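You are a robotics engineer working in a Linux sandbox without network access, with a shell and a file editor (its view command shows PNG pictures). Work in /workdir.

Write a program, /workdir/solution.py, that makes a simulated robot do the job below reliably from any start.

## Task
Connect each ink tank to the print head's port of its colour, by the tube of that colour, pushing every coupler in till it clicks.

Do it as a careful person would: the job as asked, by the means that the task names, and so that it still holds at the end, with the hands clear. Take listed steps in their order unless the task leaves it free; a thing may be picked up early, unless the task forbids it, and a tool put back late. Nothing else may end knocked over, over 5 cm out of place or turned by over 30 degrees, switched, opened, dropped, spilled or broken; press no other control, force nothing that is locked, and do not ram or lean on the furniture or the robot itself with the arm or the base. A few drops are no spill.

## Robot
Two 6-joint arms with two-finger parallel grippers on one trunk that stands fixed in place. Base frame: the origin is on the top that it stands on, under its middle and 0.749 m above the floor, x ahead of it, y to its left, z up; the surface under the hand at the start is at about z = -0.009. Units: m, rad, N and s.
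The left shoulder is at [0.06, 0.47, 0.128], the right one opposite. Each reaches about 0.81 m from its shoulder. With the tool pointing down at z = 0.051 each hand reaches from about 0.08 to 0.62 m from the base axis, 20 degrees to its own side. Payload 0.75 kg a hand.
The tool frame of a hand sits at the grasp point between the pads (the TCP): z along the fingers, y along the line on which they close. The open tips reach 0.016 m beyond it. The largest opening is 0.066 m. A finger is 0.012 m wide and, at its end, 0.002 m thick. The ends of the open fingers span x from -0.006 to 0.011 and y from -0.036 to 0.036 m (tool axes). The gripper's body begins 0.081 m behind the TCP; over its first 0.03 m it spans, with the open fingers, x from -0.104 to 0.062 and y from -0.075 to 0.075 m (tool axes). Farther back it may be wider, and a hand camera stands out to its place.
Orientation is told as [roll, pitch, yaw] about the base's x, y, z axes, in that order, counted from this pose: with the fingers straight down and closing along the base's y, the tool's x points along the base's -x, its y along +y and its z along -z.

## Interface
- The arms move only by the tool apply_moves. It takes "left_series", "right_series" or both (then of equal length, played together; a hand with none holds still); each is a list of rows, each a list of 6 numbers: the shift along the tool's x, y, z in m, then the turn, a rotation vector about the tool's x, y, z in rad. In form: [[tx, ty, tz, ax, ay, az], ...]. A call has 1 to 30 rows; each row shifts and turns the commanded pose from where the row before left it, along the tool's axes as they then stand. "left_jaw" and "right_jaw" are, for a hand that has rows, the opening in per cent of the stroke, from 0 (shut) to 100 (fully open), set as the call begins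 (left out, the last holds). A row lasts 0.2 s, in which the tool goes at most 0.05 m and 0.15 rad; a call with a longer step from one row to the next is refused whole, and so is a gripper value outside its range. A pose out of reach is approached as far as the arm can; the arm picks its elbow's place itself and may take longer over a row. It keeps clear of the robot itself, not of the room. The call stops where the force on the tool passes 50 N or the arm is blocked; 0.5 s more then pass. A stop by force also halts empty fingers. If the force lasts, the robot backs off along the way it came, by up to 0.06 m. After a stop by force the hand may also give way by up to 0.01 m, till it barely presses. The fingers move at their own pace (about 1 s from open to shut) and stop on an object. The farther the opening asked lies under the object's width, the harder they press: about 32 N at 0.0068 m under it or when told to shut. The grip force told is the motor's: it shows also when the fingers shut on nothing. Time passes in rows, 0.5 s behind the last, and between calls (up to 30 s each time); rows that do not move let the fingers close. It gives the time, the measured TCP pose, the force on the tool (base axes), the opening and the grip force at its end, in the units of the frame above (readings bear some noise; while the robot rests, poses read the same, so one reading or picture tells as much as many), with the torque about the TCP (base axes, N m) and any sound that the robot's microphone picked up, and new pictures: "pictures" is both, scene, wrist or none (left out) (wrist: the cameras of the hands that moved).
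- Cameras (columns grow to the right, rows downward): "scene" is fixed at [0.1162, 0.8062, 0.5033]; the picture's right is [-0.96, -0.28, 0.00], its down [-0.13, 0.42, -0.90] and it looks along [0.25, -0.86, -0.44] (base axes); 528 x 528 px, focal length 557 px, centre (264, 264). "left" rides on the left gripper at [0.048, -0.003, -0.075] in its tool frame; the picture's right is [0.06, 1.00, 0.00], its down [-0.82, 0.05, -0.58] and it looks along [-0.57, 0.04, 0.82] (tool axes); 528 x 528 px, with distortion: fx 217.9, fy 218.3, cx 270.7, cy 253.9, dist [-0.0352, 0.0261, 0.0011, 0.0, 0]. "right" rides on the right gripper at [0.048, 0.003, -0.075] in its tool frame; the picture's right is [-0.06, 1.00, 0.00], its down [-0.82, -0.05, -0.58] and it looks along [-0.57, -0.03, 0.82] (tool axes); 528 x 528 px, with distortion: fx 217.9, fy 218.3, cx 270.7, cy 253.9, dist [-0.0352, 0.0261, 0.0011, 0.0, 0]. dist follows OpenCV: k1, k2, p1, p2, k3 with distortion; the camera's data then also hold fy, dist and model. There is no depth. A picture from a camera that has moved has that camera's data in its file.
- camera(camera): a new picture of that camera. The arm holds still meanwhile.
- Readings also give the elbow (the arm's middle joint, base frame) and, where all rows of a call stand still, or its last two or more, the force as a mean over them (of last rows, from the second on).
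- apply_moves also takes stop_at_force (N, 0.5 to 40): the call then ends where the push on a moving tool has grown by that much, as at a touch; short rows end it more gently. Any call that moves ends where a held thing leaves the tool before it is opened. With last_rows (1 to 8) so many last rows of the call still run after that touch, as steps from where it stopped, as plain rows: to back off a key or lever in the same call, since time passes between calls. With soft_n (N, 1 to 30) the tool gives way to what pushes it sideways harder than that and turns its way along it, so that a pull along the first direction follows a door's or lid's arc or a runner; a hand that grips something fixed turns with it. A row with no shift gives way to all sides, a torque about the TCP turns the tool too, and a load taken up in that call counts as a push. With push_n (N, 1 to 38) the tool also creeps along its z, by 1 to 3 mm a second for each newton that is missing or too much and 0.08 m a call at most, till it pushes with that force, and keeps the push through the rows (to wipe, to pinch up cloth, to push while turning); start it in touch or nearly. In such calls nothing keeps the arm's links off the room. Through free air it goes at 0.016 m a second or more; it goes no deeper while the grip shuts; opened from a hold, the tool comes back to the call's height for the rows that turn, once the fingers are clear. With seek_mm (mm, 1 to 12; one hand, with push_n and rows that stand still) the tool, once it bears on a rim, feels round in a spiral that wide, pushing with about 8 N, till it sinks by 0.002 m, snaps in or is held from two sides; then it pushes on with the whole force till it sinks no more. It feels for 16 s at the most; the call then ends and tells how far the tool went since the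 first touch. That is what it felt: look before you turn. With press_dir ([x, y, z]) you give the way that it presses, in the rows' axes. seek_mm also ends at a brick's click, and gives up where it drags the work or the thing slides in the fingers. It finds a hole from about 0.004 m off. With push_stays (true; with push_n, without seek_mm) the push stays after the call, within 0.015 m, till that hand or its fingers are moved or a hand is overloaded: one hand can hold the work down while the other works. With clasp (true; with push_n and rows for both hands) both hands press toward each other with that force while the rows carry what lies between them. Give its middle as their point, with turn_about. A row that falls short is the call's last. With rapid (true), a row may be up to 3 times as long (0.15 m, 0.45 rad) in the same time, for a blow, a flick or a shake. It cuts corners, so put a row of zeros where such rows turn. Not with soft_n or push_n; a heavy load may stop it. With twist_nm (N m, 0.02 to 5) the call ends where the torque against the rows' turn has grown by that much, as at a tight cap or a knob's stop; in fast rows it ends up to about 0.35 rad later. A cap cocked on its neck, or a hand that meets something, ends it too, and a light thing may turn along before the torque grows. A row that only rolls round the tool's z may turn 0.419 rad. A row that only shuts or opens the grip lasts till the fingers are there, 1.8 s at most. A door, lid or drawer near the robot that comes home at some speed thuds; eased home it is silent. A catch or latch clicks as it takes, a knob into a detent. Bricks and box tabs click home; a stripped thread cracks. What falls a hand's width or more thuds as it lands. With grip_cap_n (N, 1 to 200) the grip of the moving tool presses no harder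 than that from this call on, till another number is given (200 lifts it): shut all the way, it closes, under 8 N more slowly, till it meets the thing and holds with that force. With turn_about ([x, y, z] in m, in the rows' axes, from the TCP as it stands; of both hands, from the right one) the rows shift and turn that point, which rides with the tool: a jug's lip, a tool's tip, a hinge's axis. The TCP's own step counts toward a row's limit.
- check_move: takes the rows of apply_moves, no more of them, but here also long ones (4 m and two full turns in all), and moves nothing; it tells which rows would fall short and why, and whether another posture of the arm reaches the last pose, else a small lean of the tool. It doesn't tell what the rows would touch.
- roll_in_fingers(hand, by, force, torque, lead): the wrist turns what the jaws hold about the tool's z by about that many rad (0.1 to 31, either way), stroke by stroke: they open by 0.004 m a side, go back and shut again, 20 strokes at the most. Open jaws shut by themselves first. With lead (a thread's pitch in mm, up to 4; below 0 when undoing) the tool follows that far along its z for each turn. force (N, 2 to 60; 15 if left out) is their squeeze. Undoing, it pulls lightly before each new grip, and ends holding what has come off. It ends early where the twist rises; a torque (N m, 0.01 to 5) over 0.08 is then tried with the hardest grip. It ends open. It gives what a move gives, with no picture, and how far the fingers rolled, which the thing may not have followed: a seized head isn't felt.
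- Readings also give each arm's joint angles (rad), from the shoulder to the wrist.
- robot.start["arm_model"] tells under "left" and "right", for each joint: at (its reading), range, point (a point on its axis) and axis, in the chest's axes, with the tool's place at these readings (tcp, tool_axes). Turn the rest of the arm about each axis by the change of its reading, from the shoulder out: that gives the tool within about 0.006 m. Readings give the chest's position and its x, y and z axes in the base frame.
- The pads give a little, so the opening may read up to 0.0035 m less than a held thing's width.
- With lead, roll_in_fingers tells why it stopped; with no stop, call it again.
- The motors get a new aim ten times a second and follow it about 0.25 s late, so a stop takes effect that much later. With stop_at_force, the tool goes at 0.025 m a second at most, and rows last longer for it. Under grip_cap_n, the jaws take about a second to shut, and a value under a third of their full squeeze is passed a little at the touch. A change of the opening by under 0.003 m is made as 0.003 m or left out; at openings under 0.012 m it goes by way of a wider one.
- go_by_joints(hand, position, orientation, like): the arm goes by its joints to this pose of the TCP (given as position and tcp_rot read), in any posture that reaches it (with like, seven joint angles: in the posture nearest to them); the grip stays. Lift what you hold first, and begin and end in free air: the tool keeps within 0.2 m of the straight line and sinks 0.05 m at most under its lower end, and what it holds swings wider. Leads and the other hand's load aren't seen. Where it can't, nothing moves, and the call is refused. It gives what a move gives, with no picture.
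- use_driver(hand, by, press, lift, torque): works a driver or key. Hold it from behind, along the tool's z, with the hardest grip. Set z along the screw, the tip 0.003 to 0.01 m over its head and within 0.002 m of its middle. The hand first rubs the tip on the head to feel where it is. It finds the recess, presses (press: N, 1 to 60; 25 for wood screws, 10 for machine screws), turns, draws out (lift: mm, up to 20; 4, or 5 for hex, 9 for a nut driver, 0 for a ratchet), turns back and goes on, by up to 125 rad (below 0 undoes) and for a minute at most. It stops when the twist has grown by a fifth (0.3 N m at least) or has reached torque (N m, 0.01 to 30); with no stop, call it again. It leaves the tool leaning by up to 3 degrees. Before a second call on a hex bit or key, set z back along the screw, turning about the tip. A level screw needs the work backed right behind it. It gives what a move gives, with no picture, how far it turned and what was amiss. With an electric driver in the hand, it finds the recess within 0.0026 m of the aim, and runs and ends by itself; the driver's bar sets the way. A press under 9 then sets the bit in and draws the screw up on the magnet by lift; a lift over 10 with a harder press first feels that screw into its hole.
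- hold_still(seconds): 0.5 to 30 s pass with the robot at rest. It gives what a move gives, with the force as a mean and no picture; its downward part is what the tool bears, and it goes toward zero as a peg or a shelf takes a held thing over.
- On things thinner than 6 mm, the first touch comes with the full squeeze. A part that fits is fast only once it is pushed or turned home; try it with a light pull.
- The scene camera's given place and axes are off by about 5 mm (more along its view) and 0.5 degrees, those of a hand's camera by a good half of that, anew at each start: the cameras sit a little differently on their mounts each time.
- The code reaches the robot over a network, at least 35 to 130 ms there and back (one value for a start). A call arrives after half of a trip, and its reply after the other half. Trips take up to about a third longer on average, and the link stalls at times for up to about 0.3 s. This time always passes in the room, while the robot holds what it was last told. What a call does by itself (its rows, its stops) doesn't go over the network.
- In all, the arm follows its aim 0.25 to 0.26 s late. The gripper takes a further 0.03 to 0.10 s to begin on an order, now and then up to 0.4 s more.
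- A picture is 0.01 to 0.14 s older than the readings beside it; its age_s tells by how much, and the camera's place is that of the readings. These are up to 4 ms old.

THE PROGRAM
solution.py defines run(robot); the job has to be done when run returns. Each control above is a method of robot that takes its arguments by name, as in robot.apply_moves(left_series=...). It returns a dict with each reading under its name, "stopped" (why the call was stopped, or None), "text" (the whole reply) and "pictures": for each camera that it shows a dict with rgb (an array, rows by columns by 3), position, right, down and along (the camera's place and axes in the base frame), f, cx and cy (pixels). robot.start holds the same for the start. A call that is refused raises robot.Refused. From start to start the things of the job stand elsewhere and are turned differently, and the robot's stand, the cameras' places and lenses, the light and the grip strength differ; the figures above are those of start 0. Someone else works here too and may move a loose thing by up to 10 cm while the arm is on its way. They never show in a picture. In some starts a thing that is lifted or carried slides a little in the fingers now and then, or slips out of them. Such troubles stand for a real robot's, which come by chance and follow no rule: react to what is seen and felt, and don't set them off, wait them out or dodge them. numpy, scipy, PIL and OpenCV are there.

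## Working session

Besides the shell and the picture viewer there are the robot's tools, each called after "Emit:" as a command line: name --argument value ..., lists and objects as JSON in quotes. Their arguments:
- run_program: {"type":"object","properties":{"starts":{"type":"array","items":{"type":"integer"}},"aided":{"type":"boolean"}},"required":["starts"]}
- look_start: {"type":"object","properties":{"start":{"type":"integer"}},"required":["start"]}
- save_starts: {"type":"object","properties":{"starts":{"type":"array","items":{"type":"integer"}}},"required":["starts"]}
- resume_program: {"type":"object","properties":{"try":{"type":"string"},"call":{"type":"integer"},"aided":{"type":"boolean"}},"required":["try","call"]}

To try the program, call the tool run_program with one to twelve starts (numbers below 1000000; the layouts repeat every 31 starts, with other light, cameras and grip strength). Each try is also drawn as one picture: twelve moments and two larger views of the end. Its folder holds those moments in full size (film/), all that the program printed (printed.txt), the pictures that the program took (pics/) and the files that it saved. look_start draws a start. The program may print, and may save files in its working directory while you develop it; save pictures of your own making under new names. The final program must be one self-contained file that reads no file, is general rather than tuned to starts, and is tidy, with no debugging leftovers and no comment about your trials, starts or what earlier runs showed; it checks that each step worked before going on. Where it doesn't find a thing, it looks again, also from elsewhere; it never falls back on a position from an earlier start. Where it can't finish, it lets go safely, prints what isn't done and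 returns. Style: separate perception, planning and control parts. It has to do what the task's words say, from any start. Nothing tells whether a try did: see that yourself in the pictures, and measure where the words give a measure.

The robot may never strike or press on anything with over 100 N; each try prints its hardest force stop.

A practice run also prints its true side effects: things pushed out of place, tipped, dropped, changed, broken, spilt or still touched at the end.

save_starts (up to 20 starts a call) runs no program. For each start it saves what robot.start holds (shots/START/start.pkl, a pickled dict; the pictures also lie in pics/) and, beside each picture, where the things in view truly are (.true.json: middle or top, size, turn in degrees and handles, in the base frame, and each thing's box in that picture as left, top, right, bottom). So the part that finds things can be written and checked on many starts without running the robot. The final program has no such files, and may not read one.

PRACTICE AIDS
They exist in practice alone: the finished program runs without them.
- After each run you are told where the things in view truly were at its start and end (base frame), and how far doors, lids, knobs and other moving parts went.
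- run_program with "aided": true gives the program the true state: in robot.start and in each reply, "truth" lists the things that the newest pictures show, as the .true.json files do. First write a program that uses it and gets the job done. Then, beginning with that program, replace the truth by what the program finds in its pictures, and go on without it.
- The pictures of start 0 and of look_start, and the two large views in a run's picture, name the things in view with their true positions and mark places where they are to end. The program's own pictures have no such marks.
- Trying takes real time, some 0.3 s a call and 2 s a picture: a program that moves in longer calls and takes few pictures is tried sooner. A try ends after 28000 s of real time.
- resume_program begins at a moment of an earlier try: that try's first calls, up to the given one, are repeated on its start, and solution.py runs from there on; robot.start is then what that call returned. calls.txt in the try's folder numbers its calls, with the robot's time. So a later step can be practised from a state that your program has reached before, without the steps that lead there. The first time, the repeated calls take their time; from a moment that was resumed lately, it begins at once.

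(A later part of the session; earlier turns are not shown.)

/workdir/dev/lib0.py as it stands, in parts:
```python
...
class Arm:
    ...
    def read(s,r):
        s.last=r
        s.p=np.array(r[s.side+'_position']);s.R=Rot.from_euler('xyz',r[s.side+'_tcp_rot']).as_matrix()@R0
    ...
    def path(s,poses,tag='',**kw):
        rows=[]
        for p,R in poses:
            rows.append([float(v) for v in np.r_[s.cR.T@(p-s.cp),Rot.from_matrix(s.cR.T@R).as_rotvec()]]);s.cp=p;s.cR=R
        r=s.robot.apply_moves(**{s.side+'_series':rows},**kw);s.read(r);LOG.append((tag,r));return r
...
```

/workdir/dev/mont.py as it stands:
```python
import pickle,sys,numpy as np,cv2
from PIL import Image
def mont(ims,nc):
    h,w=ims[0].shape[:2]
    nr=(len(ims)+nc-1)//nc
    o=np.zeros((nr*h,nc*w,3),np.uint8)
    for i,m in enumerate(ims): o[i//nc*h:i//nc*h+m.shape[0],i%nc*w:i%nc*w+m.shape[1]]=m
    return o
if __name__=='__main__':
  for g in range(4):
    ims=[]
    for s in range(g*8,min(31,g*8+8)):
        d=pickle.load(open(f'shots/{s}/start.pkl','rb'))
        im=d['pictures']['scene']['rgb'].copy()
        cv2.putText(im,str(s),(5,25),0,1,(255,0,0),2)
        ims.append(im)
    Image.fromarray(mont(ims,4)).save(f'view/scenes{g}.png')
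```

```bash
cd /workdir; cat > src/00_head.py <<'E'
"""Connects every ink tank to the print head's port of the same colour.

The arms first calibrate themselves on what their hand cameras see. Then each
coupler is picked up, measured in the fingers, steered to its port by sight and
pushed in till it clicks.

Parts: geometry, perception, calibration, planning, control, and the job itself.
Lengths are in m, angles in rad, forces in N, and poses are 4 x 4 matrices.
"""
import itertools
from dataclasses import dataclass, field

import cv2
import numpy as np
from scipy.optimize import least_squares
from scipy.spatial.transform import Rotation

INKS = ("cyan", "magenta", "yellow", "black")
SIDES = {"left": 1.0, "right": -1.0}
DEG = np.pi / 180
UP = np.array([0.0, 0.0, 1.0])

# Shapes at nominal size. A coupler's frame lies in the middle of its body with x
# along the nose; a port's frame lies in its mouth with x pointing inward.
BODY_HALF = np.array([0.013, 0.0077, 0.0077])
BODY_ROUNDING = 0.002
NOSE_LENGTH = 0.014
NOSE_RADIUS = 0.0027
COLLAR_LENGTH = 0.008
COLLAR_RADIUS = 0.005
DISC_RADIUS = 0.014
E
cat > src/10_geometry.py <<'E'


# ------------------------------------------------------------------ geometry

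def turn(vector):
    """Rotation matrix of a rotation vector."""
    return cv2.Rodrigues(np.asarray(vector, float))[0]


def turn_vector(rotation):
    return Rotation.from_matrix(rotation).as_rotvec()


def pose(position=(0, 0, 0), rotation=np.eye(3)):
    matrix = np.eye(4)
    matrix[:3, :3], matrix[:3, 3] = rotation, position
    return matrix


def level_pose(position, heading):
    return pose(position, turn(UP * heading))


def heading_of(frame):
    return np.arctan2(frame[1, 0], frame[0, 0])


def inverse(frame):
    return pose(-frame[:3, :3].T @ frame[:3, 3], frame[:3, :3].T)


def carry(frame, points):
    """Takes points from a frame's axes to its parent's."""
    return np.asarray(points, float) @ frame[:3, :3].T + frame[:3, 3]


def shifted(frame, shift):
    return pose(frame[:3, 3] + shift, frame[:3, :3])


def nudged(frame, step):
    """The frame after a shift and a turn along its own axes."""
    return frame @ pose(step[:3], turn(step[3:6]))


def step_between(start, end):
    relative = inverse(start) @ end
    return np.r_[relative[:3, 3], turn_vector(relative[:3, :3])]


def unit(vectors):
    return vectors / np.maximum(np.linalg.norm(vectors, axis=-1, keepdims=True), 1e-12)


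def wrapped(angle):
    return (angle + np.pi) % (2 * np.pi) - np.pi


def hand_rotation(heading=0.0, tilt=0.0, lean=0.0):
    """Fingers down, tilted toward the heading and then leaned about it."""
    return turn(UP * heading) @ turn([lean, 0, 0]) @ turn([0, -tilt, 0]) @ np.diag([-1.0, 1.0, -1.0])


def read_pose(reply, side):
    rotation = Rotation.from_euler("xyz", reply[side + "_tcp_rot"]).as_matrix()
    return pose(reply[side + "_position"], rotation @ hand_rotation())


class ArmModel:
    """An arm's kinematics, both as its motors read them and as they truly are.

    `errors` holds the calibration: six joint offsets, the shift of the arm's
    foot, and the shift and turn of the camera on its mount.
    """

    JOINTS = [0, 1, 3, 4, 5, 6]

    def __init__(self, start, side):
        model = start["arm_model"][side]
        chest = np.array(start["chest position"])
        self.side = side
        self.home = np.array(model["at"])[self.JOINTS]
        self.limits = np.array(model["range"])[self.JOINTS]
        self.points = np.array(model["point"])[self.JOINTS] + chest
        self.axes = unit(np.array(model["axis"])[self.JOINTS])
        axes = Rotation.from_matrix(np.array(model["tool_axes"]).T).as_matrix()
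        self.tool = pose(np.array(model["tcp"]) + chest, axes)
        picture = start["pictures"][side]
        axes = Rotation.from_matrix(np.array([picture[k] for k in ("right", "down", "along")]).T)
        self.mount = inverse(read_pose(start, side)) @ pose(picture["position"], axes.as_matrix())
        self.errors = np.zeros(15)

    def links(self, joints):
        """How each link has moved from the home posture."""
        moved, frames = np.eye(4), []
        for axis, point, angle in zip(self.axes, self.points, joints - self.home):
            rotation = turn(axis * angle)
            moved = moved @ pose(point - rotation @ point, rotation)
            frames.append(moved)
        return np.array(frames)

    def joint_places(self, links):
        return np.einsum("nij,nj->ni", links[:, :3, :3], self.points) + links[:, :3, 3]

    def read_tool(self, joints):
        return self.links(joints)[-1] @ self.tool

    def true_tool(self, joints):
        return shifted(self.read_tool(joints + self.errors[:6]), self.errors[6:9])

    def camera(self, joints):
        return self.true_tool(joints) @ nudged(self.mount, self.errors[9:15])

    def jacobian(self, joints):
        """The tool's pose as read, and its shift and turn for each joint's turn."""
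        links = self.links(joints)
        tool = links[-1] @ self.tool
        axes = np.einsum("nij,nj->ni", links[:, :3, :3], self.axes)
        return tool, np.vstack([np.cross(axes, tool[:3, 3] - self.joint_places(links)).T, axes.T])

    def joints_read_as(self, goal, near):
        """Joint angles close to `near` at which the tool reads as `goal`, or None."""
        joints = np.array(near, float)
        for _ in range(25):
            tool, jacobian = self.jacobian(joints)
            miss = np.r_[goal[:3, 3] - tool[:3, 3], turn_vector(goal[:3, :3] @ tool[:3, :3].T)]
            if np.abs(miss).max() < 1e-5:
                return joints
            step = np.linalg.solve(jacobian.T @ jacobian + 1e-6 * np.eye(6), jacobian.T @ miss)
            joints += step * min(1.0, 0.4 / np.abs(step).max())
        return None

    def joints_for(self, goal, near):
        """Joint angles close to `near` at which the tool truly is at `goal`, or None."""
        joints = self.joints_read_as(shifted(goal, -self.errors[6:9]), near + self.errors[:6])
        return None if joints is None else joints - self.errors[:6]

    def joints_in(self, reply):
        """A reply's joint angles, refined by its more finely told tool pose."""
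        coarse = np.array(reply[self.side + "_joint angles"])[self.JOINTS]
        fine = self.joints_read_as(read_pose(reply, self.side), coarse)
        return coarse if fine is None or np.abs(fine - coarse).max() > 0.02 else fine
E
cat > src/20_perception.py <<'E'


# ---------------------------------------------------------------- perception

def ramp(values, low, high):
    return np.clip((values - low) / (high - low), 0.0, 1.0)


def sample(image, pixels):
    """Interpolated image values at (column, row) places; zero outside."""
    flat = np.clip(pixels, -9, 9999).reshape(-1, 2).astype(np.float32)
    grid = np.vstack([flat, np.zeros((-len(flat) % 512, 2), np.float32)]).reshape(-1, 512, 2)
    values = cv2.remap(image, grid, None, cv2.INTER_LINEAR)
    return values.ravel()[:len(flat)].reshape(pixels.shape[:-1])


class View:
    """A hand camera's picture, with the posture that it was taken in."""

    def __init__(self, model, picture, joints, gap):
        self.model, self.joints, self.gap = model, joints, gap
        self.rgb = cv2.GaussianBlur(picture["rgb"].astype(np.float32), (0, 0), 0.6)
        self.focal = np.array([picture["f"], picture.get("fy", picture["f"])])
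        self.centre = np.array([picture["cx"], picture["cy"]])
        self.distortion = np.array(picture.get("dist", np.zeros(5)), float)
        self.maps = {}
        self.place()
        self.free = self._beside_fingers()
        self.table = self._table_colour()

    def place(self):
        """Takes the poses from the arm's present calibration."""
        self.tool = self.model.true_tool(self.joints)
        self.camera = self.model.camera(self.joints)

    def _distort(self, plane):
        k1, k2, p1, p2, k3 = self.distortion
        x, y = plane[..., 0], plane[..., 1]
        r2 = x * x + y * y
        gain = 1 + r2 * (k1 + r2 * (k2 + r2 * k3))
        return np.stack([x * gain + 2 * p1 * x * y + p2 * (r2 + 2 * x * x),
                         y * gain + 2 * p2 * x * y + p1 * (r2 + 2 * y * y)], axis=-1)

    def local(self, points):
        return (points - self.camera[:3, 3]) @ self.camera[:3, :3]

    def project(self, points):
        local = self.local(points)
        plane = np.clip(local[..., :2] / np.maximum(local[..., 2:], 1e-4), -3, 3)
        return self._distort(plane) * self.focal + self.centre

    def rays(self, pixels):
        """Directions through pixels, of unit depth."""
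        seen = (np.asarray(pixels, float) - self.centre) / self.focal
        plane = seen.copy()
        for _ in range(8):
            plane -= 0.8 * (self._distort(plane) - seen)
        return np.concatenate([plane, np.ones_like(plane[..., :1])], axis=-1) @ self.camera[:3, :3].T

    def on_level(self, pixels, height):
        """Where the pixels' rays meet a level plane, and at what depth."""
        rays = self.rays(pixels)
        depth = (height - self.camera[2, 3]) / np.minimum(rays[..., 2], -1e-3)
        return self.camera[:3, 3] + rays * depth[..., None], depth

    def shows(self, points):
        return sample(self.free, self.project(points)) > 0.99

    def _beside_fingers(self):
        free = np.zeros(self.rgb.shape[:2], np.uint8)
        free[3:460, 3:-3] = 1
        for sign in (-1, 1):
            finger = np.array([[0.012, 0, 0.016], [0.001, 0, 0.014], [-0.009, 0, -0.057]])
            edge = self.project(carry(self.tool, finger + [0, sign * self.gap / 2, 0]))
            outward = 600 * np.sign(edge[2, 0] - edge[0, 0])
            rest = [edge[2] + [0, 300], edge[2] + [outward, 300], edge[0] + [outward, 25]]
            cv2.fillPoly(free, [np.vstack([edge, rest]).round().astype(np.int32)], 0)
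        return free.astype(np.float32)

    def _table_colour(self):
        rows, columns = np.mgrid[10:190:6, 40:490:6]
        places, _ = self.on_level(np.stack([columns, rows], axis=-1), 0.0)
        bare = (np.abs(places[..., 0] - 0.25) < 0.2) & (np.abs(places[..., 1]) < 0.4)
        colours = self.rgb[rows, columns]
        return np.maximum(np.median(colours[bare] if bare.sum() > 100 else colours.reshape(-1, 3), axis=0), 10)

    def strength(self, ink):
        """A map that is linear in the picture and higher on the ink than around it."""
        if ("strength", ink) not in self.maps:
            red, green, blue = cv2.split(self.rgb / (self.table.max() if ink == "cyan" else self.table))
            if ink == "cyan":
                strength = np.minimum(green, blue) - red
            elif ink == "magenta":
                strength = np.minimum(red, blue) - green
            elif ink == "yellow":
                strength = np.minimum(red, green) - blue
            else:
                strength = -(red + green) / 2
            self.maps["strength", ink] = strength
        return self.maps["strength", ink]

    def likeness(self, ink):
        """A map from 0 to 1 of how much each pixel looks like the ink."""
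        if ("likeness", ink) not in self.maps:
            strength = self.strength(ink)
            if ink == "black":
                value = self.rgb.max(axis=2) / self.table.max()
                around = cv2.blur(cv2.dilate(np.minimum(value, 1.0), np.ones((41, 41))), (21, 21))
                likeness = ramp(value / np.maximum(around, 0.6), 0.72, 0.52)
                likeness *= ramp(np.ptp(self.rgb, axis=2) / self.table.max(), 0.25, 0.15)
            else:
                scale = self.table.max() if ink == "cyan" else self.table
                likeness = ramp(strength / ((self.rgb / scale).max(axis=2) + 0.1), 0.1, 0.25)
            self.maps["likeness", ink] = likeness.astype(np.float32)
        return self.maps["likeness", ink]


def find_edges(strength, pixels, normals, reach):
    """Along each normal: how far off the map falls most steeply, and by how much."""
    offsets = np.arange(-reach - 1.5, reach + 1.51, 0.5)
    profiles = sample(strength, pixels[:, None] + offsets[None, :, None] * normals[:, None])
    falls = profiles[:, :-4] - profiles[:, 4:]
    places = offsets[2:-2]
    best = 1 + np.argmax((falls * (1 - 0.3 * (places / reach) ** 2))[:, 1:-1], axis=1)
    before, peak, after = (falls[np.arange(len(falls)), best + k] for k in (-1, 0, 1))
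    between = np.clip((after - before) / np.maximum(2 * (2 * peak - before - after), 1e-6), -1, 1)
    return places[best] + 0.5 * between, peak


@dataclass
class Fit:
    """A shape's pose in a picture; `support` is the share of its outline that was found."""
    frame: np.ndarray
    support: float
    seen: int
    error: float


def fit_outline(view, strength, outline, guess, spread, reaches, least_fall, expected=None):
    """Moves a shape till its outline lies on the edges of a map.

    `outline(frame)` gives points on the shape's visible rim and their outward
    directions. The pose is drawn toward `expected`, within `spread` on each axis.
    """
    expected = guess if expected is None else expected
    state = step_between(expected, guess)
    stiffness = np.diag(1 / np.square(spread))
    for reach in reaches:
        frame = nudged(expected, state)
        points, along, outward = outline(frame)
        if len(points) < 8:
            return Fit(frame, 0.0, len(points), np.inf)
        pixels = view.project(carry(frame, points))
        normals = unit(view.project(carry(frame, points + 1e-4 * along)) - pixels) @ [[0, 1], [-1, 0]]
        away = view.project(carry(frame, points + 1e-4 * outward)) - pixels
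        normals *= np.sign(np.sum(normals * away, axis=1))[:, None]
        offsets, falls = find_edges(strength, pixels, normals, reach)
        trust = ramp(falls, least_fall, max(1.5 * least_fall, 0.5 * np.percentile(falls, 75)))
        edges = pixels + offsets[:, None] * normals

        def misses(trial):
            return np.sum((view.project(carry(nudged(expected, trial), points)) - edges) * normals, axis=1)

        slopes = np.array([(misses(state + 1e-6 * axis) + offsets) / 1e-6 for axis in np.eye(6)]).T
        for tolerance in (reach, reach / 2, reach / 3, reach / 4):
            miss = misses(state)
            weights = trust / (1 + (miss / tolerance) ** 2) / 0.5 ** 2
            normal = slopes.T @ (slopes * weights[:, None]) + stiffness
            state = state - np.linalg.solve(normal, slopes.T @ (weights * miss) + stiffness @ state)
    miss = misses(state)
    found = (trust > 0.3) & (np.abs(miss) < 1.0)
    error = np.sqrt(np.mean(miss[found] ** 2)) if found.any() else np.inf
    DRAW.append((view, edges, found, miss))  # dev
    return Fit(nudged(expected, state), found.mean(), int(found.sum()), error)


def sight_passes(eye, points, centres, radius):
    """Whether the line of sight to each point comes within a radius of any centre."""
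    sight = unit(points - eye)
    offsets = centres - eye
    distances2 = np.sum(offsets ** 2, axis=1) - (sight @ offsets.T) ** 2
    return (distances2 < np.square(radius)).any(axis=1)


def coupler_outline(view, frame, scale, held=False):
    """The rim of a coupler's body as the camera sees it, and the foot of its collar."""
    eye = carry(inverse(frame), view.camera[:3, 3]) / scale
    inner = BODY_HALF - BODY_ROUNDING
    rim = []
    for axis, signs in itertools.product(range(3), itertools.product((-1, 1), repeat=2)):
        across = [k for k in range(3) if k != axis]
        to_eye = eye[across] - inner[across] * signs
        cosine = min(BODY_ROUNDING / np.linalg.norm(to_eye), 1.0)
        for way in (-1, 1):
            normal = cosine * unit(to_eye) + way * np.sqrt(1 - cosine ** 2) * unit(to_eye)[::-1] * [1, -1]
            if (normal * signs).min() >= 0:
                for place in np.linspace(-0.9, 0.9, 12 if axis == 0 else 8):
                    point, outward = np.zeros(3), np.zeros(3)
                    point[axis], point[across] = place * inner[axis], inner[across] * signs + BODY_ROUNDING * normal
                    outward[across] = normal
                    rim.append([point, np.eye(3)[axis], outward])
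    rim = np.array(rim).reshape(-1, 3, 3)
    for way, length, radius in ((-1, 2 * COLLAR_LENGTH, COLLAR_RADIUS), (1, NOSE_LENGTH, NOSE_RADIUS)):
        centres = way * np.outer(BODY_HALF[0] + np.linspace(0.001, length, 8), [1, 0, 0])
        rim = rim[~sight_passes(eye, rim[:, 0], centres, radius + 0.0003)]
    if eye[0] < -BODY_HALF[0] - 0.5 * np.linalg.norm(eye[1:]):
        for angle in np.arctan2(eye[2], eye[1]) + np.linspace(-1.4, 1.4, 14):
            spoke = np.array([0, np.cos(angle), np.sin(angle)])
            foot = [COLLAR_RADIUS * spoke - [BODY_HALF[0], 0, 0], [0, -spoke[2], spoke[1]], -spoke]
            rim = np.concatenate([rim, [foot]])
    if not held and len(rim):
        rim = rim[view.shows(carry(frame, scale * rim[:, 0] + 0.002 * rim[:, 2]))]
    return scale * rim[:, 0], rim[:, 1], rim[:, 2]


def fit_coupler(view, ink, guess, scale, spread, reaches=(5, 3, 2, 2), held=False, expected=None):
    return fit_outline(view, view.strength(ink), lambda frame: coupler_outline(view, frame, scale, held),
                       guess, spread, reaches, 0.04, expected)


def coupler_scores(view, ink, places, headings):
    """How well the picture fits a coupler at each place (rows) and heading (columns)."""
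    likeness = view.likeness(ink) * view.free
    rotations = np.array([turn(UP * heading) for heading in headings])

    def inked(xs, ys, z):
        points = 0.001 * np.array([[[x, y, z] for y in ys] for x in xs])
        turned = np.einsum("hij,xyj->hxyi", rotations, points)
        return sample(likeness, view.project(places[:, None, None, None] + turned))

    body = inked((-10, 0, 10), (-5, 5), 6).mean(axis=(2, 3))
    flanks = inked((-7, 7), (-17, 17), 0).mean(axis=(2, 3))
    collar = inked((-19,), (0,), 3).mean(axis=(2, 3))
    tube = inked((-28, -35), (-6, -3, 0, 3, 6), -1).max(axis=3).mean(axis=2)
    ahead = inked((34,), (-4, 0, 4), -1).max(axis=3).mean(axis=2)
    return body - 0.6 * flanks - 0.4 * collar + 0.4 * tube - 0.3 * ahead


def find_couplers(view, ink, height, scale, doubt, allowed):
    """Fits of the couplers of one ink that lie at about a height, give or take a doubt."""
    mask = (view.likeness(ink) * view.free > 0.5).astype(np.uint8)
    thickness = cv2.distanceTransform(cv2.morphologyEx(mask, cv2.MORPH_CLOSE, np.ones((3, 3))), cv2.DIST_L2, 5)
    rows, columns = np.nonzero(thickness >= 2)
    places, depth = view.on_level(np.stack([columns, rows], axis=-1), height)
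    radius = thickness[rows, columns] * depth / view.focal[0]
    places = places[(radius > 0.005) & (radius < 0.016) & (depth > 0) & (depth < 0.45)]
    places = places[np.unique(np.round(places[:, :2] / 0.003), axis=0, return_index=True)[1]]
    places = places[allowed(places)][:4000]
    if not len(places):
        return []
    headings = np.arange(24) * 15 * DEG
    scores = coupler_scores(view, ink, places, headings)
    best, fits = scores.max(axis=1), []
    for _ in range(5):
        index = best.argmax()
        if best[index] < 0.7:
            break
        guess = level_pose(places[index], headings[scores[index].argmax()])
        best[np.linalg.norm(places - places[index], axis=1) < 0.025] = 0
        fit = fit_coupler(view, ink, guess, scale, [0.02, 0.02, doubt, 4 * DEG, 3 * DEG, 20 * DEG])
        fit.score = scores[index].max()  # dev
        if fit.support > 0.6 and fit.seen >= 24 and abs(fit.frame[2, 3] - height) < 0.012 + 3 * doubt:
            fits.append(fit)
    return fits


def disc_strength(view, ink):
    """A map that is high on a port's disc and low on the white panel around it."""
    channel = {"cyan": 0, "magenta": 1, "yellow": 2, "black": 1}[ink]
    return -np.ascontiguousarray(view.rgb[..., channel]) / view.table.max()


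def fit_disc(view, ink, guess, scale, spread, reaches=(4, 2, 2), held=None, expected=None):
    """Fits a port's disc, leaving out what the fingers and a held coupler hide."""
    angles = np.arange(72) * 5 * DEG
    spokes = np.stack([0 * angles, np.cos(angles), np.sin(angles)], axis=-1)

    def outline(frame):
        rim = carry(frame, (scale * DISC_RADIUS + 0.002) * spokes)
        visible = view.shows(rim)
        if held is not None:
            centres = carry(view.tool @ held, np.outer([-0.008, 0, 0.008, 0.02, 0.026], [1, 0, 0]))
            visible &= ~sight_passes(view.camera[:3, 3], rim, centres, np.array([14, 14, 14, 5, 5]) * 0.001)
        return scale * DISC_RADIUS * spokes[visible], np.cross([1, 0, 0], spokes[visible]), spokes[visible]

    return fit_outline(view, disc_strength(view, ink), outline, guess, spread, reaches, 0.05, expected)


def ink_of(colour, white):
    """Which ink a colour is, judged against the white beside it."""
    hue, saturation, value = cv2.cvtColor(np.float32([[colour / white]]), cv2.COLOR_RGB2HSV)[0, 0]
    if saturation * value < 0.25:
        return "black" if value < 0.65 else None
    centres = {"cyan": 190, "magenta": 330, "yellow": 48}
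    ink = min(centres, key=lambda name: abs(wrapped((hue - centres[name]) * DEG)))
    return ink if abs(wrapped((hue - centres[ink]) * DEG)) < 42 * DEG else None


def find_discs(view):
    """Round patches of ink on white, as (ink, place), taking each to be a port's size."""
    darkest = view.rgb.min(axis=2)
    angles = np.arange(24) * 15 * DEG
    found = []
    for threshold in np.geomspace(25, 200, 14):
        contours, _ = cv2.findContours((darkest < threshold).astype(np.uint8), cv2.RETR_LIST, cv2.CHAIN_APPROX_NONE)
        for contour in contours:
            if not 25 < len(contour) < 400:
                continue
            centre, axes, slant = cv2.fitEllipse(contour)
            if not min(axes) > max(7, 0.35 * max(axes)):
                continue
            shape = turn(UP * slant * DEG)[:2, :2] * (np.array(axes) / 2)
            radii = np.linalg.norm((contour[:, 0] - centre) @ np.linalg.inv(shape).T, axis=1)
            if np.std(radii) * min(axes) / 2 > 0.35 + 0.01 * min(axes):
                continue
            ring = np.stack([np.cos(angles), np.sin(angles)], axis=-1) @ shape.T
            if sample(view.free, centre + 1.2 * ring).min() < 0.5:
                continue
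            inside, outside = (np.array([np.median(sample(layer, centre + size * ring))
                                         for layer in cv2.split(view.rgb)]) for size in (0.6, 1.25))
            ink = ink_of(inside, np.maximum(outside, 1))
            if ink and outside.min() > 0.55 * outside.max():
                rays = unit(view.rays(centre + ring))
                width = np.linalg.norm(rays[:12] - rays[12:], axis=1).max()
                found.append((ink, np.array(centre), unit(rays.mean(axis=0)) * 2 * DISC_RADIUS / width))
    discs = []
    while found:
        same = [np.linalg.norm(other[1] - found[0][1]) < 3 and other[0] == found[0][0] for other in found]
        offsets = [other[2] for other, alike in zip(found, same) if alike]
        discs.append((found[0][0], view.camera[:3, 3] + np.median(offsets, axis=0)))
        found = [other for other, alike in zip(found, same) if not alike]
    return discs


def find_panels(view):
    """Rows of four discs, one of each ink, as dicts from the ink to the disc's fit."""
    discs = [(ink, place) for ink, place in find_discs(view) if -0.03 < place[2] < 0.1 and place[0] < 0.7]
    panels = []
    for row in itertools.product(*([place for name, place in discs if name == ink] for ink in INKS)):
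        row = np.array(row)
        if np.ptp(row, axis=0).max() > 0.16 or np.diff(np.sort(row[:, 1])).min() < 0.015:
            continue
        heading = 0.0
        for _ in range(2):
            spread = [0.03, 0.03, 0.03, 1e-4, 3 * DEG, 6 * DEG]
            fits = [fit_disc(view, ink, level_pose(place, heading), 1.0, spread) for ink, place in zip(INKS, row)]
            row = np.array([fit.frame[:3, 3] for fit in fits])
            steps = np.diff(row[np.argsort(row[:, 1])], axis=0)
            heading = np.arctan2(-steps[:, 0].sum(), steps[:, 1].sum())
        even = np.abs(steps - steps.mean(axis=0)).max() < 0.012
        if even and abs(heading) < 40 * DEG and min(fit.support for fit in fits) > 0.7:
            panels.append(dict(zip(INKS, fits)))
    return panels
E
cat > dev/devlib.py <<'E'
import pickle as _pk, time as _time, os as _os
np.set_printoptions(precision=1, suppress=True, linewidth=200)
DRAW = []
def log(*a):
    with open('log.txt', 'a') as f: print(*a, file=f)
def mm(x): return np.round(np.asarray(x) * 1000, 1)
def dg(x): return np.round(np.asarray(x) / DEG, 1)
def sd(s): return f'{mm(s[:3])} {dg(s[3:])}'
E
cat > dev/load.py <<'E'
import glob,pickle,sys,time,json
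sys.path.insert(0,'/workdir/dev')
from mont import mont
from PIL import Image
_fs=sorted(glob.glob('/workdir/src/*.py'))
for _f in _fs[:1]+['/workdir/dev/devlib.py']+_fs[1:]: exec(compile(open(_f).read(),_f,'exec'))
log=print
def drawn(view,Z=1,box=None,only=None):
    im=view.rgb.clip(0,255).astype(np.uint8)
    x0,y0,x1,y1=box or (0,0,528,528)
    im=np.array(Image.fromarray(im).crop((x0,y0,x1,y1)).resize(((x1-x0)*Z,(y1-y0)*Z),Image.BICUBIC))
    for v,e,f,m in (only or DRAW):
        if v is view:
            for p,g in zip(e,f): cv2.circle(im,tuple(((p-[x0,y0]+.5)*Z).astype(int).tolist()),1 if Z>2 else 0,(0,255,0) if g else (255,0,0),-1)
    return im
def save(ims,nc): Image.fromarray(mont(ims,nc)).save('/workdir/view/m.png')
E
cat > dev/t1.py <<'E'
exec(open('/workdir/dev/load.py').read())
for s in (0,9,1):
    st,out=pickle.load(open(f'runs/004_start{s}/log.pkl','rb'))
    M={k:ArmModel(st,k) for k in SIDES};T=[t for t in st['truth'] if 'coupler' in t['name']]
    n=fp=miss=pan=0;t0=time.time();ims=[];errs=[]
    for side,cp,cR,r in out:
        if side not in r['pictures']:continue
        v=View(M[side],r['pictures'][side],M[side].joints_in(r),r[side+'_finger_gap']);bad=False
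        for ink in INKS:
            F=find_couplers(v,ink,0.002,1.0,0.02,lambda p:(p[:,0]>0)&(p[:,0]<.52)&(abs(p[:,1])<.6))
            C=np.array([t['centre'] for t in T if ink in t['name']]);got=set()
            for f in F:
                d=np.linalg.norm(C-f.frame[:3,3],axis=1)
                if d.min()<.06:n+=1;got.add(d.argmin());errs.append((f.error,f.support,f.score))
                else:fp+=1;bad=True;print('fp',ink,mm(f.frame[:3,3]),f.support,f.error,f.score)
            for i,c in enumerate(C):
                u=v.project(c);z=v.local(c)[2]
                if i not in got and 40<u[0]<490 and 40<u[1]<170 and 0<z<.4 and unit(v.camera[:3,3]-c)[2]>.5:miss+=1;bad=True;print('miss',ink,u,z)
        pan+=len(find_panels(v))
        if bad:ims.append(drawn(v)[:330])
    print(s,'found',n,'fp',fp,'miss',miss,'panels',pan,time.time()-t0,np.percentile(errs,[0,10,50,90,100],axis=0).T*100)
    if ims:save(ims[:9],3)
E
python dev/t1.py
```

```text
fp cyan [450.9 -24.2  23. ] 0.8409090909090909 0.4910152027566109 1.0
fp cyan [511.1 393.8   0.5] 0.8444444444444444 0.2465559101792368 0.965935
fp cyan [525.4 420.9  -4.4] 0.7966101694915254 0.45883579662532264 0.7192558
fp magenta [502.5 323.7   4.3] 0.8666666666666667 0.34786526711997134 1.0
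fp magenta [513.1 342.3  -1. ] 0.7457627118644068 0.4541822452403943 0.9901025
fp yellow [489.5 252.6  13.3] 0.9333333333333333 0.24858322308839154 1.0
fp yellow [494.3 259.8   9.9] 0.7166666666666667 0.3773355855365992 0.9813353
fp black [476.8 185.8  21. ] 0.6949152542372882 0.2904325135884842 1.2273687
fp cyan [484.9 348.9  34.4] 0.8913043478260869 0.24138458452104472 1.0430869
fp cyan [492.7 358.8  29.6] 0.7241379310344828 0.4012828790051247 0.8445808
fp magenta [472.1 287.3  41.8] 0.7288135593220338 0.3856832406587303 0.92304516
fp cyan [461.6 -20.4  14.9] 0.8888888888888888 0.42245995327391306 1.0
fp magenta [ 447.6 -109.8   21.8] 0.8666666666666667 0.39275747032698 1.0
fp yellow [503.6 278.6  -3.1] 0.8888888888888888 0.30671565873383516 1.0
fp yellow [511.2 290.  -10.3] 0.6949152542372882 0.2525563813576376 0.74547267
fp black [497.7 213.8  -1.7] 0.6833333333333333 0.23618579441132476 1.2076201
fp black [435.8 -58.6  47.1] 0.6521739130434783 0.37386960248711315 1.195272
fp yellow [466.4  39.1   4.4] 0.9111111111111111 0.41052267384678576 1.0
fp yellow [497.8 305.4  -8.6] 0.8444444444444444 0.40184679909895366 0.90479445
fp yellow [504.3 323.5  -5.4] 0.7288135593220338 0.383487928416509 0.70250857
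fp black [370.5 204.7  73.1] 1.0 0.37649589952373724 0.9486808
fp magenta [627.6 286.2 -57.1] 0.7111111111111111 0.5013160378878299 0.7331015
fp cyan [487.3 349.6  31.4] 0.8913043478260869 0.24040468322192812 1.0074116
fp cyan [496.3 360.8  25.9] 0.7966101694915254 0.4053708423771309 0.9396192
fp cyan [470.5 -47.9  -0.4] 0.717948717948718 0.33785674218941303 0.9037256
fp magenta [469.2 282.6  42.7] 0.9333333333333333 0.307543500046837 1.0
fp magenta [474.1 287.7  39.4] 0.7 0.39516143887629046 0.9962038
fp yellow [460.4 226.7  44.7] 0.9545454545454546 0.43993121228751303 0.99998677
fp yellow [461.7 227.5  43.6] 0.9555555555555556 0.4295062208343785 0.7010324
fp black [452.3 174.2  46.9] 0.9069767441860465 0.47004376286414096 1.2098091
fp black [549.5 149.4 -41.8] 0.6666666666666666 0.3239456634724535 1.0167791
fp cyan [414.9  -3.1  60.3] 0.9318181818181818 0.45712493020581974 1.0759045
fp cyan [409.5  -1.8  65.8] 0.7796610169491526 0.46009681422877813 0.9389539
fp yellow [442.8 216.3  61.8] 0.9545454545454546 0.3822167093901061 0.99938047
fp yellow [430.1  31.8  51.2] 0.8095238095238095 0.4310798480014969 0.85
fp yellow [565.5 294.9 -29.2] 0.6363636363636364 0.41493643195885527 0.7
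fp cyan [412.5   3.5  67. ] 1.0 0.4380328710911167 0.9357481
fp cyan [405.5   5.7  72.9] 0.6949152542372882 0.36477451621254603 0.79088634
fp yellow [421.9  38.7  63.4] 0.8604651162790697 0.45752614358595683 0.85
fp black [412.1  74.1  57.6] 0.7555555555555555 0.29619886432507203 0.9465891
fp magenta [487.1 298.5  36.4] 0.8695652173913043 0.22977955227819788 1.0
fp magenta [503.5 322.1  22.6] 0.9347826086956522 0.46923034699559457 1.0
fp yellow [488.  250.4  31.7] 0.8888888888888888 0.2047354738911147 1.0
fp yellow [474.  233.6  42.9] 0.9545454545454546 0.3567903103775385 0.96114266
fp yellow [431.9  19.1  58.2] 0.8604651162790697 0.5065450611482859 0.88910496
fp black [469.4 179.3  41.3] 0.711864406779661 0.3573770201654831 1.2409928
fp black [472.3 182.7  39.7] 0.7068965517241379 0.2804067897167234 0.88910294
fp cyan [466.9 -36.1  -2.6] 0.9111111111111111 0.2977515989970932 1.0
fp magenta [ 460.4 -141.   -12.2] 0.8666666666666667 0.2523036847200393 0.87675834
fp yellow [466.7  18.1   7.3] 0.9318181818181818 0.4194339192684789 1.0
fp yellow [492.6 252.2   3.4] 0.9310344827586207 0.37235282348075593 1.0
fp black [470.7 -97.7 -21.5] 0.9111111111111111 0.22747017768711214 1.1900995
fp magenta [489.3 299.1  34.9] 0.8478260869565217 0.4048606831974143 1.0
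fp black [446.  118.8  23.7] 0.6136363636363636 0.31728323497542865 0.9776962
fp cyan [530.9 428.3  -4.2] 0.7058823529411765 0.4601213045332095 0.83836937
fp magenta [501.6 322.3  17.2] 0.9545454545454546 0.33773141368283577 1.0
fp magenta [504.7 326.2  12.3] 0.8888888888888888 0.4957076077695483 1.0
fp yellow [480.  239.1  28.9] 0.8888888888888888 0.3326994802494629 1.0
fp yellow [469.5 226.   38.9] 0.8409090909090909 0.39046931822273473 1.0
fp yellow [492.2 257.1  23.6] 0.65 0.382088489368859 0.75895935
fp cyan [435.6 -12.5  50.3] 0.9761904761904762 0.5305006325257692 0.85
fp yellow [438.1  28.7  52.5] 0.825 0.5789209319775518 0.78709936
fp cyan [414.2   7.4  56.7] 0.9545454545454546 0.3815887665162839 1.3934846
fp cyan [415.9   4.6  56.5] 0.7 0.32062729581880534 1.2371272
fp magenta [414.9 -78.1  46.8] 0.9534883720930233 0.33264216316458106 1.3841324
fp magenta [416.5 -81.1  46.3] 0.7592592592592593 0.33494062923172657 1.3322086
fp yellow [408.2  52.2  66. ] 0.6086956521739131 0.6167027657941448 1.0
fp yellow [408.1  50.7  66.3] 0.7288135593220338 0.4111699585124988 0.821705
fp cyan [425.6 -14.8  58. ] 0.6904761904761905 0.5249687789124446 0.85
fp yellow [468.  229.4  47.6] 0.9111111111111111 0.25395529154677193 1.0
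fp yellow [471.8 232.6  44.3] 0.9130434782608695 0.2258489993408992 0.8216721
fp black [454.8 170.4  53.2] 0.6779661016949152 0.3076368004721856 1.2473452
fp black [429.  -57.1  50. ] 0.9090909090909091 0.5367524686950532 1.2430687
fp cyan [409.3  11.2  56. ] 0.9777777777777777 0.38869117080179333 1.4
fp cyan [409.5  10.   56.7] 0.7333333333333333 0.31825887855553464 1.080296
fp yellow [402.   51.1  63.3] 0.9333333333333333 0.33415816405599974 0.95485353
fp yellow [547.9 -39.3 -25.7] 0.7333333333333333 0.4567858259288275 0.7
fp black [466.6 162.7   3.5] 0.8222222222222222 0.44399814180866426 1.2054968
fp magenta [ 470.8 -129.1    2. ] 0.96 0.43897800947738985 0.9583333
fp magenta [487.6 281.6 -12.1] 0.9111111111111111 0.3895619658264258 1.0
fp yellow [483.3 219.3 -17.8] 0.8888888888888888 0.4370496817860704 1.0
fp black [480.9 151.9 -28.1] 0.8666666666666667 0.2782529109497989 1.1312383
fp cyan [463.5 -11.9   5.9] 0.8292682926829268 0.3097480211749007 1.0011811
fp black [454.5 -65.3  13.5] 0.8444444444444444 0.36045587102116383 1.2010201
fp cyan [452.7 -19.4  22.4] 0.7727272727272727 0.42866963467189606 1.0419266
fp cyan [465.2  -3.8   8.9] 0.68 0.3866309927720682 0.9
fp black [452.2 -64.3  18.6] 0.6551724137931034 0.3813124423802159 1.1913937
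fp magenta [ 427.7 -119.4   47.3] 0.75 0.45627875208840635 0.9989517
fp cyan [475.1  11.4 -13. ] 1.0 0.32738391152628005 1.0123868
fp cyan [481.5  23.5 -16.7] 0.6779661016949152 0.47646770035117203 0.9069116
fp magenta [ 445.9 -111.7   20. ] 0.6833333333333333 0.34899616099694514 0.9944299
fp yellow [495.9  90.1 -40.4] 0.7941176470588235 0.3327834367963598 0.81811756
fp black [468.2 -44.5  -8.4] 0.9111111111111111 0.29872618307930926 1.1908729
fp magenta [ 418.5 -118.7   56.6] 0.7560975609756098 0.4804661009073273 0.917221
fp black [433.3 -76.4  42. ] 0.7441860465116279 0.5007057349723721 1.0386014
fp magenta [ 437.  -124.1   32.9] 0.9130434782608695 0.32414949540367133 0.99461186
fp magenta [ 442.  -131.1   26.2] 0.7288135593220338 0.43808489890231483 0.8443301
fp black [444.1 -81.5  27.8] 0.813953488372093 0.43811935468414537 1.171489
fp cyan [422.3 -31.3  55.2] 0.6590909090909091 0.5761082244046647 0.85
fp magenta [ 411.5 -107.2   59.9] 0.9545454545454546 0.4046677043931418 1.1999319
fp magenta [ 411.9 -109.3   60.5] 0.6724137931034483 0.3504159483259406 1.0991074
fp black [  -5.2 -388.7  -30. ] 0.7111111111111111 0.4410870783109327 0.7
fp black [  28.4 -389.3  -31. ] 0.6818181818181818 0.5178969037483401 0.7
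fp magenta [ 378.5 -146.    72.4] 0.9772727272727273 0.3911548687474252 1.2272607
fp black [ 378.8 -175.8   54.5] 0.6590909090909091 0.28947344492118166 1.0
fp black [ 402.2 -102.3   58.9] 0.7586206896551724 0.3572213312391404 0.9144825
fp cyan [465.  -12.   -1.8] 0.6949152542372882 0.3464174743687759 1.0
fp magenta [ 441.3 -119.1   22.2] 0.8863636363636364 0.38426413293574785 1.0
fp black [455.4 -66.9   5.7] 0.9130434782608695 0.3291922370108647 1.214077
fp magenta [ 442.2 -120.2   22.3] 0.8043478260869565 0.35939628273826774 0.99750006
fp yellow [466.8  31.4  -2.5] 0.9555555555555556 0.3735161569725067 1.0
fp black [  14.1 -385.3  -64.1] 0.8888888888888888 0.26957868288159165 0.9916017
fp magenta [399.6 -88.1  62.2] 0.9347826086956522 0.3156229927447219 1.2136447
fp magenta [401.5 -91.2  62.1] 0.6610169491525424 0.338901117238097 1.0115215
fp black [406.4 -54.8  59.4] 0.7586206896551724 0.3581830771762228 0.83068615
fp cyan [425.2 -44.3  51. ] 0.9512195121951219 0.39526131766464373 0.9945781
fp cyan [425.7 -42.3  51.8] 0.6909090909090909 0.35842626725451615 0.894873
fp magenta [ 410.4 -125.9   58. ] 0.8571428571428571 0.48147940713179027 0.8489145
fp magenta [458.  -89.8   3.1] 0.7090909090909091 0.29640180916829867 0.99340487
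fp cyan [455.6 -28.2  20.4] 0.8863636363636364 0.40367301067241046 1.0
fp magenta [ 436.5 -124.2   40.1] 0.6976744186046512 0.4749619232042069 0.92916
fp yellow [463.7  24.4  12.4] 0.8913043478260869 0.31953553573784416 1.0
fp black [447.  -79.7  27.7] 0.6046511627906976 0.43233821359934804 1.1238118
fp cyan [435.5 -39.   40.6] 0.8571428571428571 0.4723242578996781 0.980831
fp yellow [442.5   5.4  36.2] 0.9090909090909091 0.4176660722522922 0.98543537
fp black [425.4 -80.6  48.7] 0.6046511627906976 0.45346519182704825 1.0724297
fp magenta [ 423.4 -111.9   49.3] 0.9777777777777777 0.3178517289295997 1.0
fp black [428.9 -77.4  46.3] 0.7428571428571429 0.5243743563066885 1.1348234
fp cyan [397.5 -21.9  70.6] 0.6451612903225806 0.44405834445843284 1.007469
fp cyan [402.3 -23.   67. ] 0.8222222222222222 0.5855835093139854 0.9798888
miss cyan [42.8 72.8] 0.12708520619614927
0 found 175 fp 130 miss 1 panels 6 14.635360956192017 [[  8.3  14.2  21.9  35.2  52.5]
 [ 64.4  93.1 100.  100.  100. ]
 [ 88.6 120.2 140.  140.  140. ]]
fp cyan [455.4 258.   12.5] 0.9555555555555556 0.3305042845682057 0.98660696
fp cyan [457.3 262.1  11.4] 0.7333333333333333 0.3713857579201136 0.7235203
fp black [450.7 261.3 -24.7] 0.8135593220338984 0.48330898579789183 1.0782537
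fp cyan [443.9 241.   47.8] 0.7631578947368421 0.5594189235560298 0.83976614
fp black [482.1 267.8 -45. ] 0.7380952380952381 0.31849331625688226 1.0848631
fp cyan [ 458.1 -117.6   25.3] 0.6896551724137931 0.3952117468204435 1.0
fp cyan [452.1 256.8  12.7] 0.9130434782608695 0.3182027516634725 0.8378056
fp yellow [460.4 150.    7.7] 0.7288135593220338 0.31507845104670257 1.0
fp yellow [453.1 -70.7  30.6] 0.8636363636363636 0.4637864906541559 1.0
fp cyan [468.  293.5  -9.4] 0.7631578947368421 0.35509548474811053 0.9115139
fp magenta [268.5 390.5 -41.4] 0.6833333333333333 0.5006026307412128 1.177229
fp yellow [475.2 169.2  -2.5] 0.8666666666666667 0.22769549517562218 1.0
fp cyan [346.2 268.8  73.5] 0.8225806451612904 0.4551011629063546 0.90423477
fp yellow [389.4 188.2  58. ] 1.0 0.27680349316248176 1.0
fp yellow [387.2 161.5  72.1] 0.7377049180327869 0.3750226026893985 0.715654
fp yellow [471.5 -63.   13.8] 1.0 0.25336689132139273 1.1904776
fp black [439.5 257.8 -17.4] 0.7380952380952381 0.31243522429326087 0.97876585
fp cyan [428.5 237.6  41.9] 0.9777777777777777 0.3510260669193772 1.2372361
fp cyan [435.1 247.1  37. ] 0.75 0.42831370280970554 1.1372938
fp cyan [436.5 235.3  34. ] 0.9347826086956522 0.3766041144675201 1.1024166
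fp cyan [445.  249.5  28.6] 0.8135593220338984 0.49771123452792665 0.9553528
fp yellow [438.2 132.1  37.6] 1.0 0.3203806798558853 1.0
fp yellow [439.4 133.7  36.9] 0.7627118644067796 0.3866846715182281 0.7645123
fp black [446.4 260.4 -16.2] 0.8181818181818182 0.49839120926660135 1.0635456
fp black [426.3  38.   26.9] 0.6440677966101694 0.46624327453724534 1.0417322
fp cyan [ 481.  -166.1   -4.8] 0.8222222222222222 0.32353207328333183 0.99457765
fp cyan [464.6 250.9   1.6] 0.711864406779661 0.42554603022845516 0.83238626
fp yellow [ 478.3 -112.5   -0.7] 0.9333333333333333 0.33384130145309787 1.0
fp cyan [424.6 224.6  43.4] 0.9782608695652174 0.39355911716060443 1.3938565
fp cyan [417.3 214.9  52. ] 0.7377049180327869 0.4702073890644113 1.2103442
fp yellow [423.4 125.5  50.3] 1.0 0.4261884124476182 1.0005966
fp yellow [422.1 125.3  52.2] 0.6949152542372882 0.3625651875315661 0.9923279
fp black [440.5 254.9  -7.7] 0.6206896551724138 0.36985687427906555 1.0624304
fp cyan [455.7 262.7  23.9] 0.711864406779661 0.4553659751109254 1.2578291
fp cyan [446.1 245.5  31.1] 0.9333333333333333 0.3506629816324456 1.2578163
fp yellow [465.2 -71.8  16.8] 1.0 0.454907930640452 1.0
fp yellow [516.2 154.2 -58.5] 0.6949152542372882 0.48059541821853136 0.72969204
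fp yellow [452.5 -49.2  41.2] 0.9565217391304348 0.314157126242557 1.0
fp yellow [454.3 -51.6  41.1] 0.8 0.29470196102455226 0.9748876
fp yellow [409.6 149.2  65. ] 0.7954545454545454 0.5401556415590916 0.8807599
fp yellow [431.9 131.4  42.2] 0.9545454545454546 0.37077785470458147 1.0
fp yellow [432.7 -60.8  47.6] 0.8863636363636364 0.4809590819235085 0.9743986
fp black [407.6  44.   37. ] 0.6440677966101694 0.3549522005218425 1.0680329
fp black [443.1 254.8 -12.4] 0.6904761904761905 0.39074246646055877 1.1064655
fp yellow [446.2 -34.4  48.7] 0.9565217391304348 0.281357475019507 1.0
fp black [481.6 -87.9  -6.1] 0.6585365853658537 0.38295556035690054 1.1187185
fp yellow [484.9 103.    8.1] 0.6610169491525424 0.30558573278395573 1.0
fp black [487.2  30.1  32.7] 0.6206896551724138 0.3308323995997356 1.2405558
fp black [445.6 270.5   0.7] 0.6944444444444444 0.34664303061158735 0.95977366
fp cyan [421.7 240.9  36. ] 0.8913043478260869 0.3922628709163246 1.2157737
fp cyan [428.3 249.6  34.4] 0.8688524590163934 0.3834688909028265 0.9359522
fp magenta [269.1 364.4 -18.9] 0.8135593220338984 0.338559725649515 1.2642449
fp yellow [422.2 289.2 -69.9] 0.7241379310344828 0.3759250197778592 1.2479988
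fp yellow [483.8  98.5  -8.8] 0.8636363636363636 0.33893995874070326 1.0
fp black [479.3 266.6 -21. ] 0.9318181818181818 0.4368199654525181 1.052249
fp magenta [ 473.9 -223.1   42.2] 0.6206896551724138 0.4893245357737404 0.85665715
fp magenta [ 469.7 -212.7   53.5] 0.6904761904761905 0.46978810796938286 0.9378457
fp magenta [ 451.3 -219.1   68.3] 0.6363636363636364 0.5646162403575911 0.910196
fp black [ 459.3 -214.2   23.4] 0.6097560975609756 0.15797617378501072 0.94267076
fp black [ -5.    3.1 -24.2] 0.625 0.47717309127736063 1.1038222
fp black [ 474.5 -165.8   16.7] 0.6590909090909091 0.43814966207112 1.342627
fp magenta [ 455.  -205.    66.2] 0.8837209302325582 0.49693998942209333 1.0136766
fp cyan [ 478.8 -134.7   38.2] 0.8888888888888888 0.3113136436565286 1.0
fp cyan [ 485.9 -143.1   31.6] 0.711864406779661 0.37666372056822944 0.7517542
fp magenta [ 479.3 -228.6   39.4] 0.9130434782608695 0.3090327010764694 1.0
fp yellow [481.6 -89.2  33.7] 0.8409090909090909 0.42488722294389675 1.0
fp cyan [ 479.4 -126.1   45. ] 0.7142857142857143 0.48092255464976047 0.97788274
fp yellow [488.1 -77.   32.3] 0.8372093023255814 0.3903468553694241 0.999896
fp cyan [ 491.4 -139.    10.9] 0.8636363636363636 0.4470074043150085 1.0
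fp magenta [ 484.  -232.8   25.6] 0.8888888888888888 0.313294261458058 0.97074187
fp magenta [ 489.7 -240.4   18.5] 0.7068965517241379 0.3810052615367889 0.7676384
fp cyan [ 494.5 -111.     4.4] 0.6896551724137931 0.32817676107342586 0.9895833
fp magenta [ 468.2 -221.6   45.9] 0.9302325581395349 0.44312204691034646 0.9973932
fp black [ 501.1 -156.2   -0.8] 0.6896551724137931 0.36711668993550417 1.2132968
fp cyan [ 479.7 -126.5    6.6] 0.7941176470588235 0.447041186109229 1.0
fp cyan [ 492.7 -123.     6.4] 0.6428571428571429 0.541029487155203 0.9978967
fp yellow [509.3 196.5 -28.4] 0.8409090909090909 0.3608338924930142 1.0
fp yellow [485.2 -75.9  15.8] 0.6428571428571429 0.44682479467112163 1.0
fp black [508.2 128.9 -20.4] 0.6779661016949152 0.18765280776640475 1.2048572
fp black [ 487.3 -152.9   -8.6] 0.6551724137931034 0.33133932462759774 1.3200508
fp yellow [474.  -75.4  58.7] 0.925 0.5435542457133059 0.80144995
fp cyan [ 467.3 -123.9   57.3] 0.8888888888888888 0.3329350638443109 1.0
fp magenta [ 465.1 -209.2   59.9] 0.8695652173913043 0.25220984626768983 1.028232
fp yellow [ 534.2 -135.9  -14.8] 0.6101694915254238 0.44438647578492896 0.83233
fp black [465.5  72.4  57.6] 0.8095238095238095 0.5149350771091417 1.2415235
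fp black [534.5  93.1 -51. ] 0.7317073170731707 0.44612406295105617 1.126926
fp black [ 537.8 -188.1  -49. ] 0.6341463414634146 0.18930280263836777 1.102977
9 found 173 fp 87 miss 0 panels 9 16.58218026161194 [[  8.1  15.   25.   37.9  55.7]
 [ 62.1  88.8 100.  100.  100. ]
 [ 99.5 116.5 139.8 140.  140. ]]
fp cyan [450.6 -36.8  18. ] 0.8636363636363636 0.3917316268289131 1.0
fp cyan [504.2 427.7  -3.9] 0.8181818181818182 0.459053814167225 0.852972
fp cyan [497.2 421.1  16.4] 0.7627118644067796 0.4400297488966808 0.7365547
fp magenta [492.6 348.8  11.3] 0.6949152542372882 0.37623349192480415 0.9974381
fp magenta [486.2 333.6  12.5] 0.8913043478260869 0.4424687135110847 0.98559475
fp yellow [484.1 269.9   9.2] 0.8913043478260869 0.3145393062911588 1.0
fp yellow [490.9 282.2   4.6] 0.65 0.38710673536505147 0.86267346
fp black [456.1 -93.6   2.9] 0.6923076923076923 0.29910397589310406 1.3285106
fp black [473.8 197.7  15.9] 0.6779661016949152 0.3081662028859039 1.2309884
fp cyan [468.9 343.1  47. ] 0.8913043478260869 0.2532095861363769 1.1843139
fp cyan [477.3 355.   41.6] 0.7586206896551724 0.46236007541508645 1.1119676
fp magenta [452.5 275.5  58.5] 0.8888888888888888 0.3657753890591807 1.2045476
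fp magenta [460.2 283.5  52.2] 0.6440677966101694 0.3559263654460073 1.137482
fp yellow [452.6 223.3  52.8] 0.75 0.4580706114241035 0.9824841
fp cyan [465.7 -28.6  16. ] 0.6578947368421053 0.39806381593722195 0.9975516
fp magenta [ 457.7 -122.2   19. ] 0.9111111111111111 0.37057530727038307 1.0
fp yellow [501.4 306.   -8.5] 0.9111111111111111 0.29224213651989445 0.9965712
fp black [492.1 227.5  -0.4] 0.7 0.26217981816553587 1.2560426
fp black [470.5 -81.8   4.7] 0.627906976744186 0.40741811130173766 1.1728046
fp yellow [488.  291.2  -7.8] 0.8 0.4248969411531251 1.2156422
fp yellow [494.3 306.2 -10.1] 0.7 0.2082391436901013 0.8333333
fp yellow [468.8  33.3  12.1] 0.8444444444444444 0.3549843241428159 1.0
fp yellow [499.6 368.4 -26.4] 0.8222222222222222 0.3498006846494829 0.95745635
fp cyan [467.6 346.7  46.7] 0.8695652173913043 0.24612136214304736 1.0293411
fp cyan [451.5 -46.1  21.6] 0.6785714285714286 0.4484384964070148 1.0209981
fp cyan [481.6 365.1  36.3] 0.7413793103448276 0.3737373116761367 1.0029314
fp cyan [437.3 -26.9  37. ] 0.8333333333333334 0.4056381260054594 1.0
fp magenta [449.7 277.6  58.9] 0.9111111111111111 0.331770286352648 1.1943848
fp magenta [453.5 281.9  56. ] 0.711864406779661 0.384169736793657 1.1524032
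fp yellow [453.7 228.5  48.8] 0.9555555555555556 0.4168160260188481 1.0
fp yellow [461.1 234.4  42.1] 0.7241379310344828 0.3913232481501936 0.7194965
fp black [447.7 173.8  49.3] 0.8809523809523809 0.4927040605445326 1.140688
fp cyan [439.  -24.9  46.7] 0.8222222222222222 0.4106310273002959 1.0995281
fp yellow [434.5 215.   73.4] 0.9545454545454546 0.3994699267356695 1.0
fp yellow [449.4  23.1 -14.5] 0.65 0.32987255881919986 0.86026645
fp cyan [537.2 -96.  -10.3] 0.6666666666666666 0.388114841448116 0.7
fp black [426.8  53.9  54.9] 0.6444444444444445 0.4076965095950527 0.9932716
fp magenta [478.4 321.1  43.5] 0.8666666666666667 0.27323836926758116 1.1973693
fp yellow [479.2 264.4  38. ] 0.8913043478260869 0.3268690194824768 1.0
fp yellow [462.1 242.2  52. ] 0.9333333333333333 0.3887611057349536 1.0
fp yellow [435.9  15.1  59.7] 0.8837209302325582 0.5578933937013203 0.85
fp black [468.8 194.7  42.1] 0.6724137931034483 0.4390357831910306 1.2358946
fp cyan [471.4 -58.6 -18.6] 0.6949152542372882 0.3413349794443405 0.9634992
fp magenta [ 469.8 -169.9  -32.4] 0.8863636363636364 0.28037308159958835 0.71656674
fp yellow [477.8  -5.  -25.5] 0.8888888888888888 0.28700948579044194 1.0
fp yellow [487.  275.6 -13.3] 0.8666666666666667 0.28917623775558554 1.0
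fp magenta [486.7 335.7  25.3] 0.8888888888888888 0.40370781823465435 1.3058888
fp yellow [468.6 249.3  34.8] 0.9111111111111111 0.4925513436978517 1.0
fp yellow [455.8 232.7  45.3] 0.8043478260869565 0.3149428000793954 1.0
fp yellow [488.6 281.3  23.8] 0.6440677966101694 0.3662113630252135 0.98034364
fp black [457.8 182.4  41.1] 0.6206896551724138 0.3611889538186949 1.0435662
fp cyan [417.1 -11.5  58.8] 0.9333333333333333 0.3618347932973424 1.2992033
fp cyan [420.3 -16.2  57.7] 0.6949152542372882 0.365684233254916 1.2007155
fp magenta [ 436.6 -122.8   31.9] 0.8421052631578947 0.3697096370492111 1.2667918
fp magenta [ 434.  -120.1   34.9] 0.6666666666666666 0.31383959465296485 1.0
fp yellow [420.4  27.4  60.6] 0.9555555555555556 0.40687552105403807 1.0
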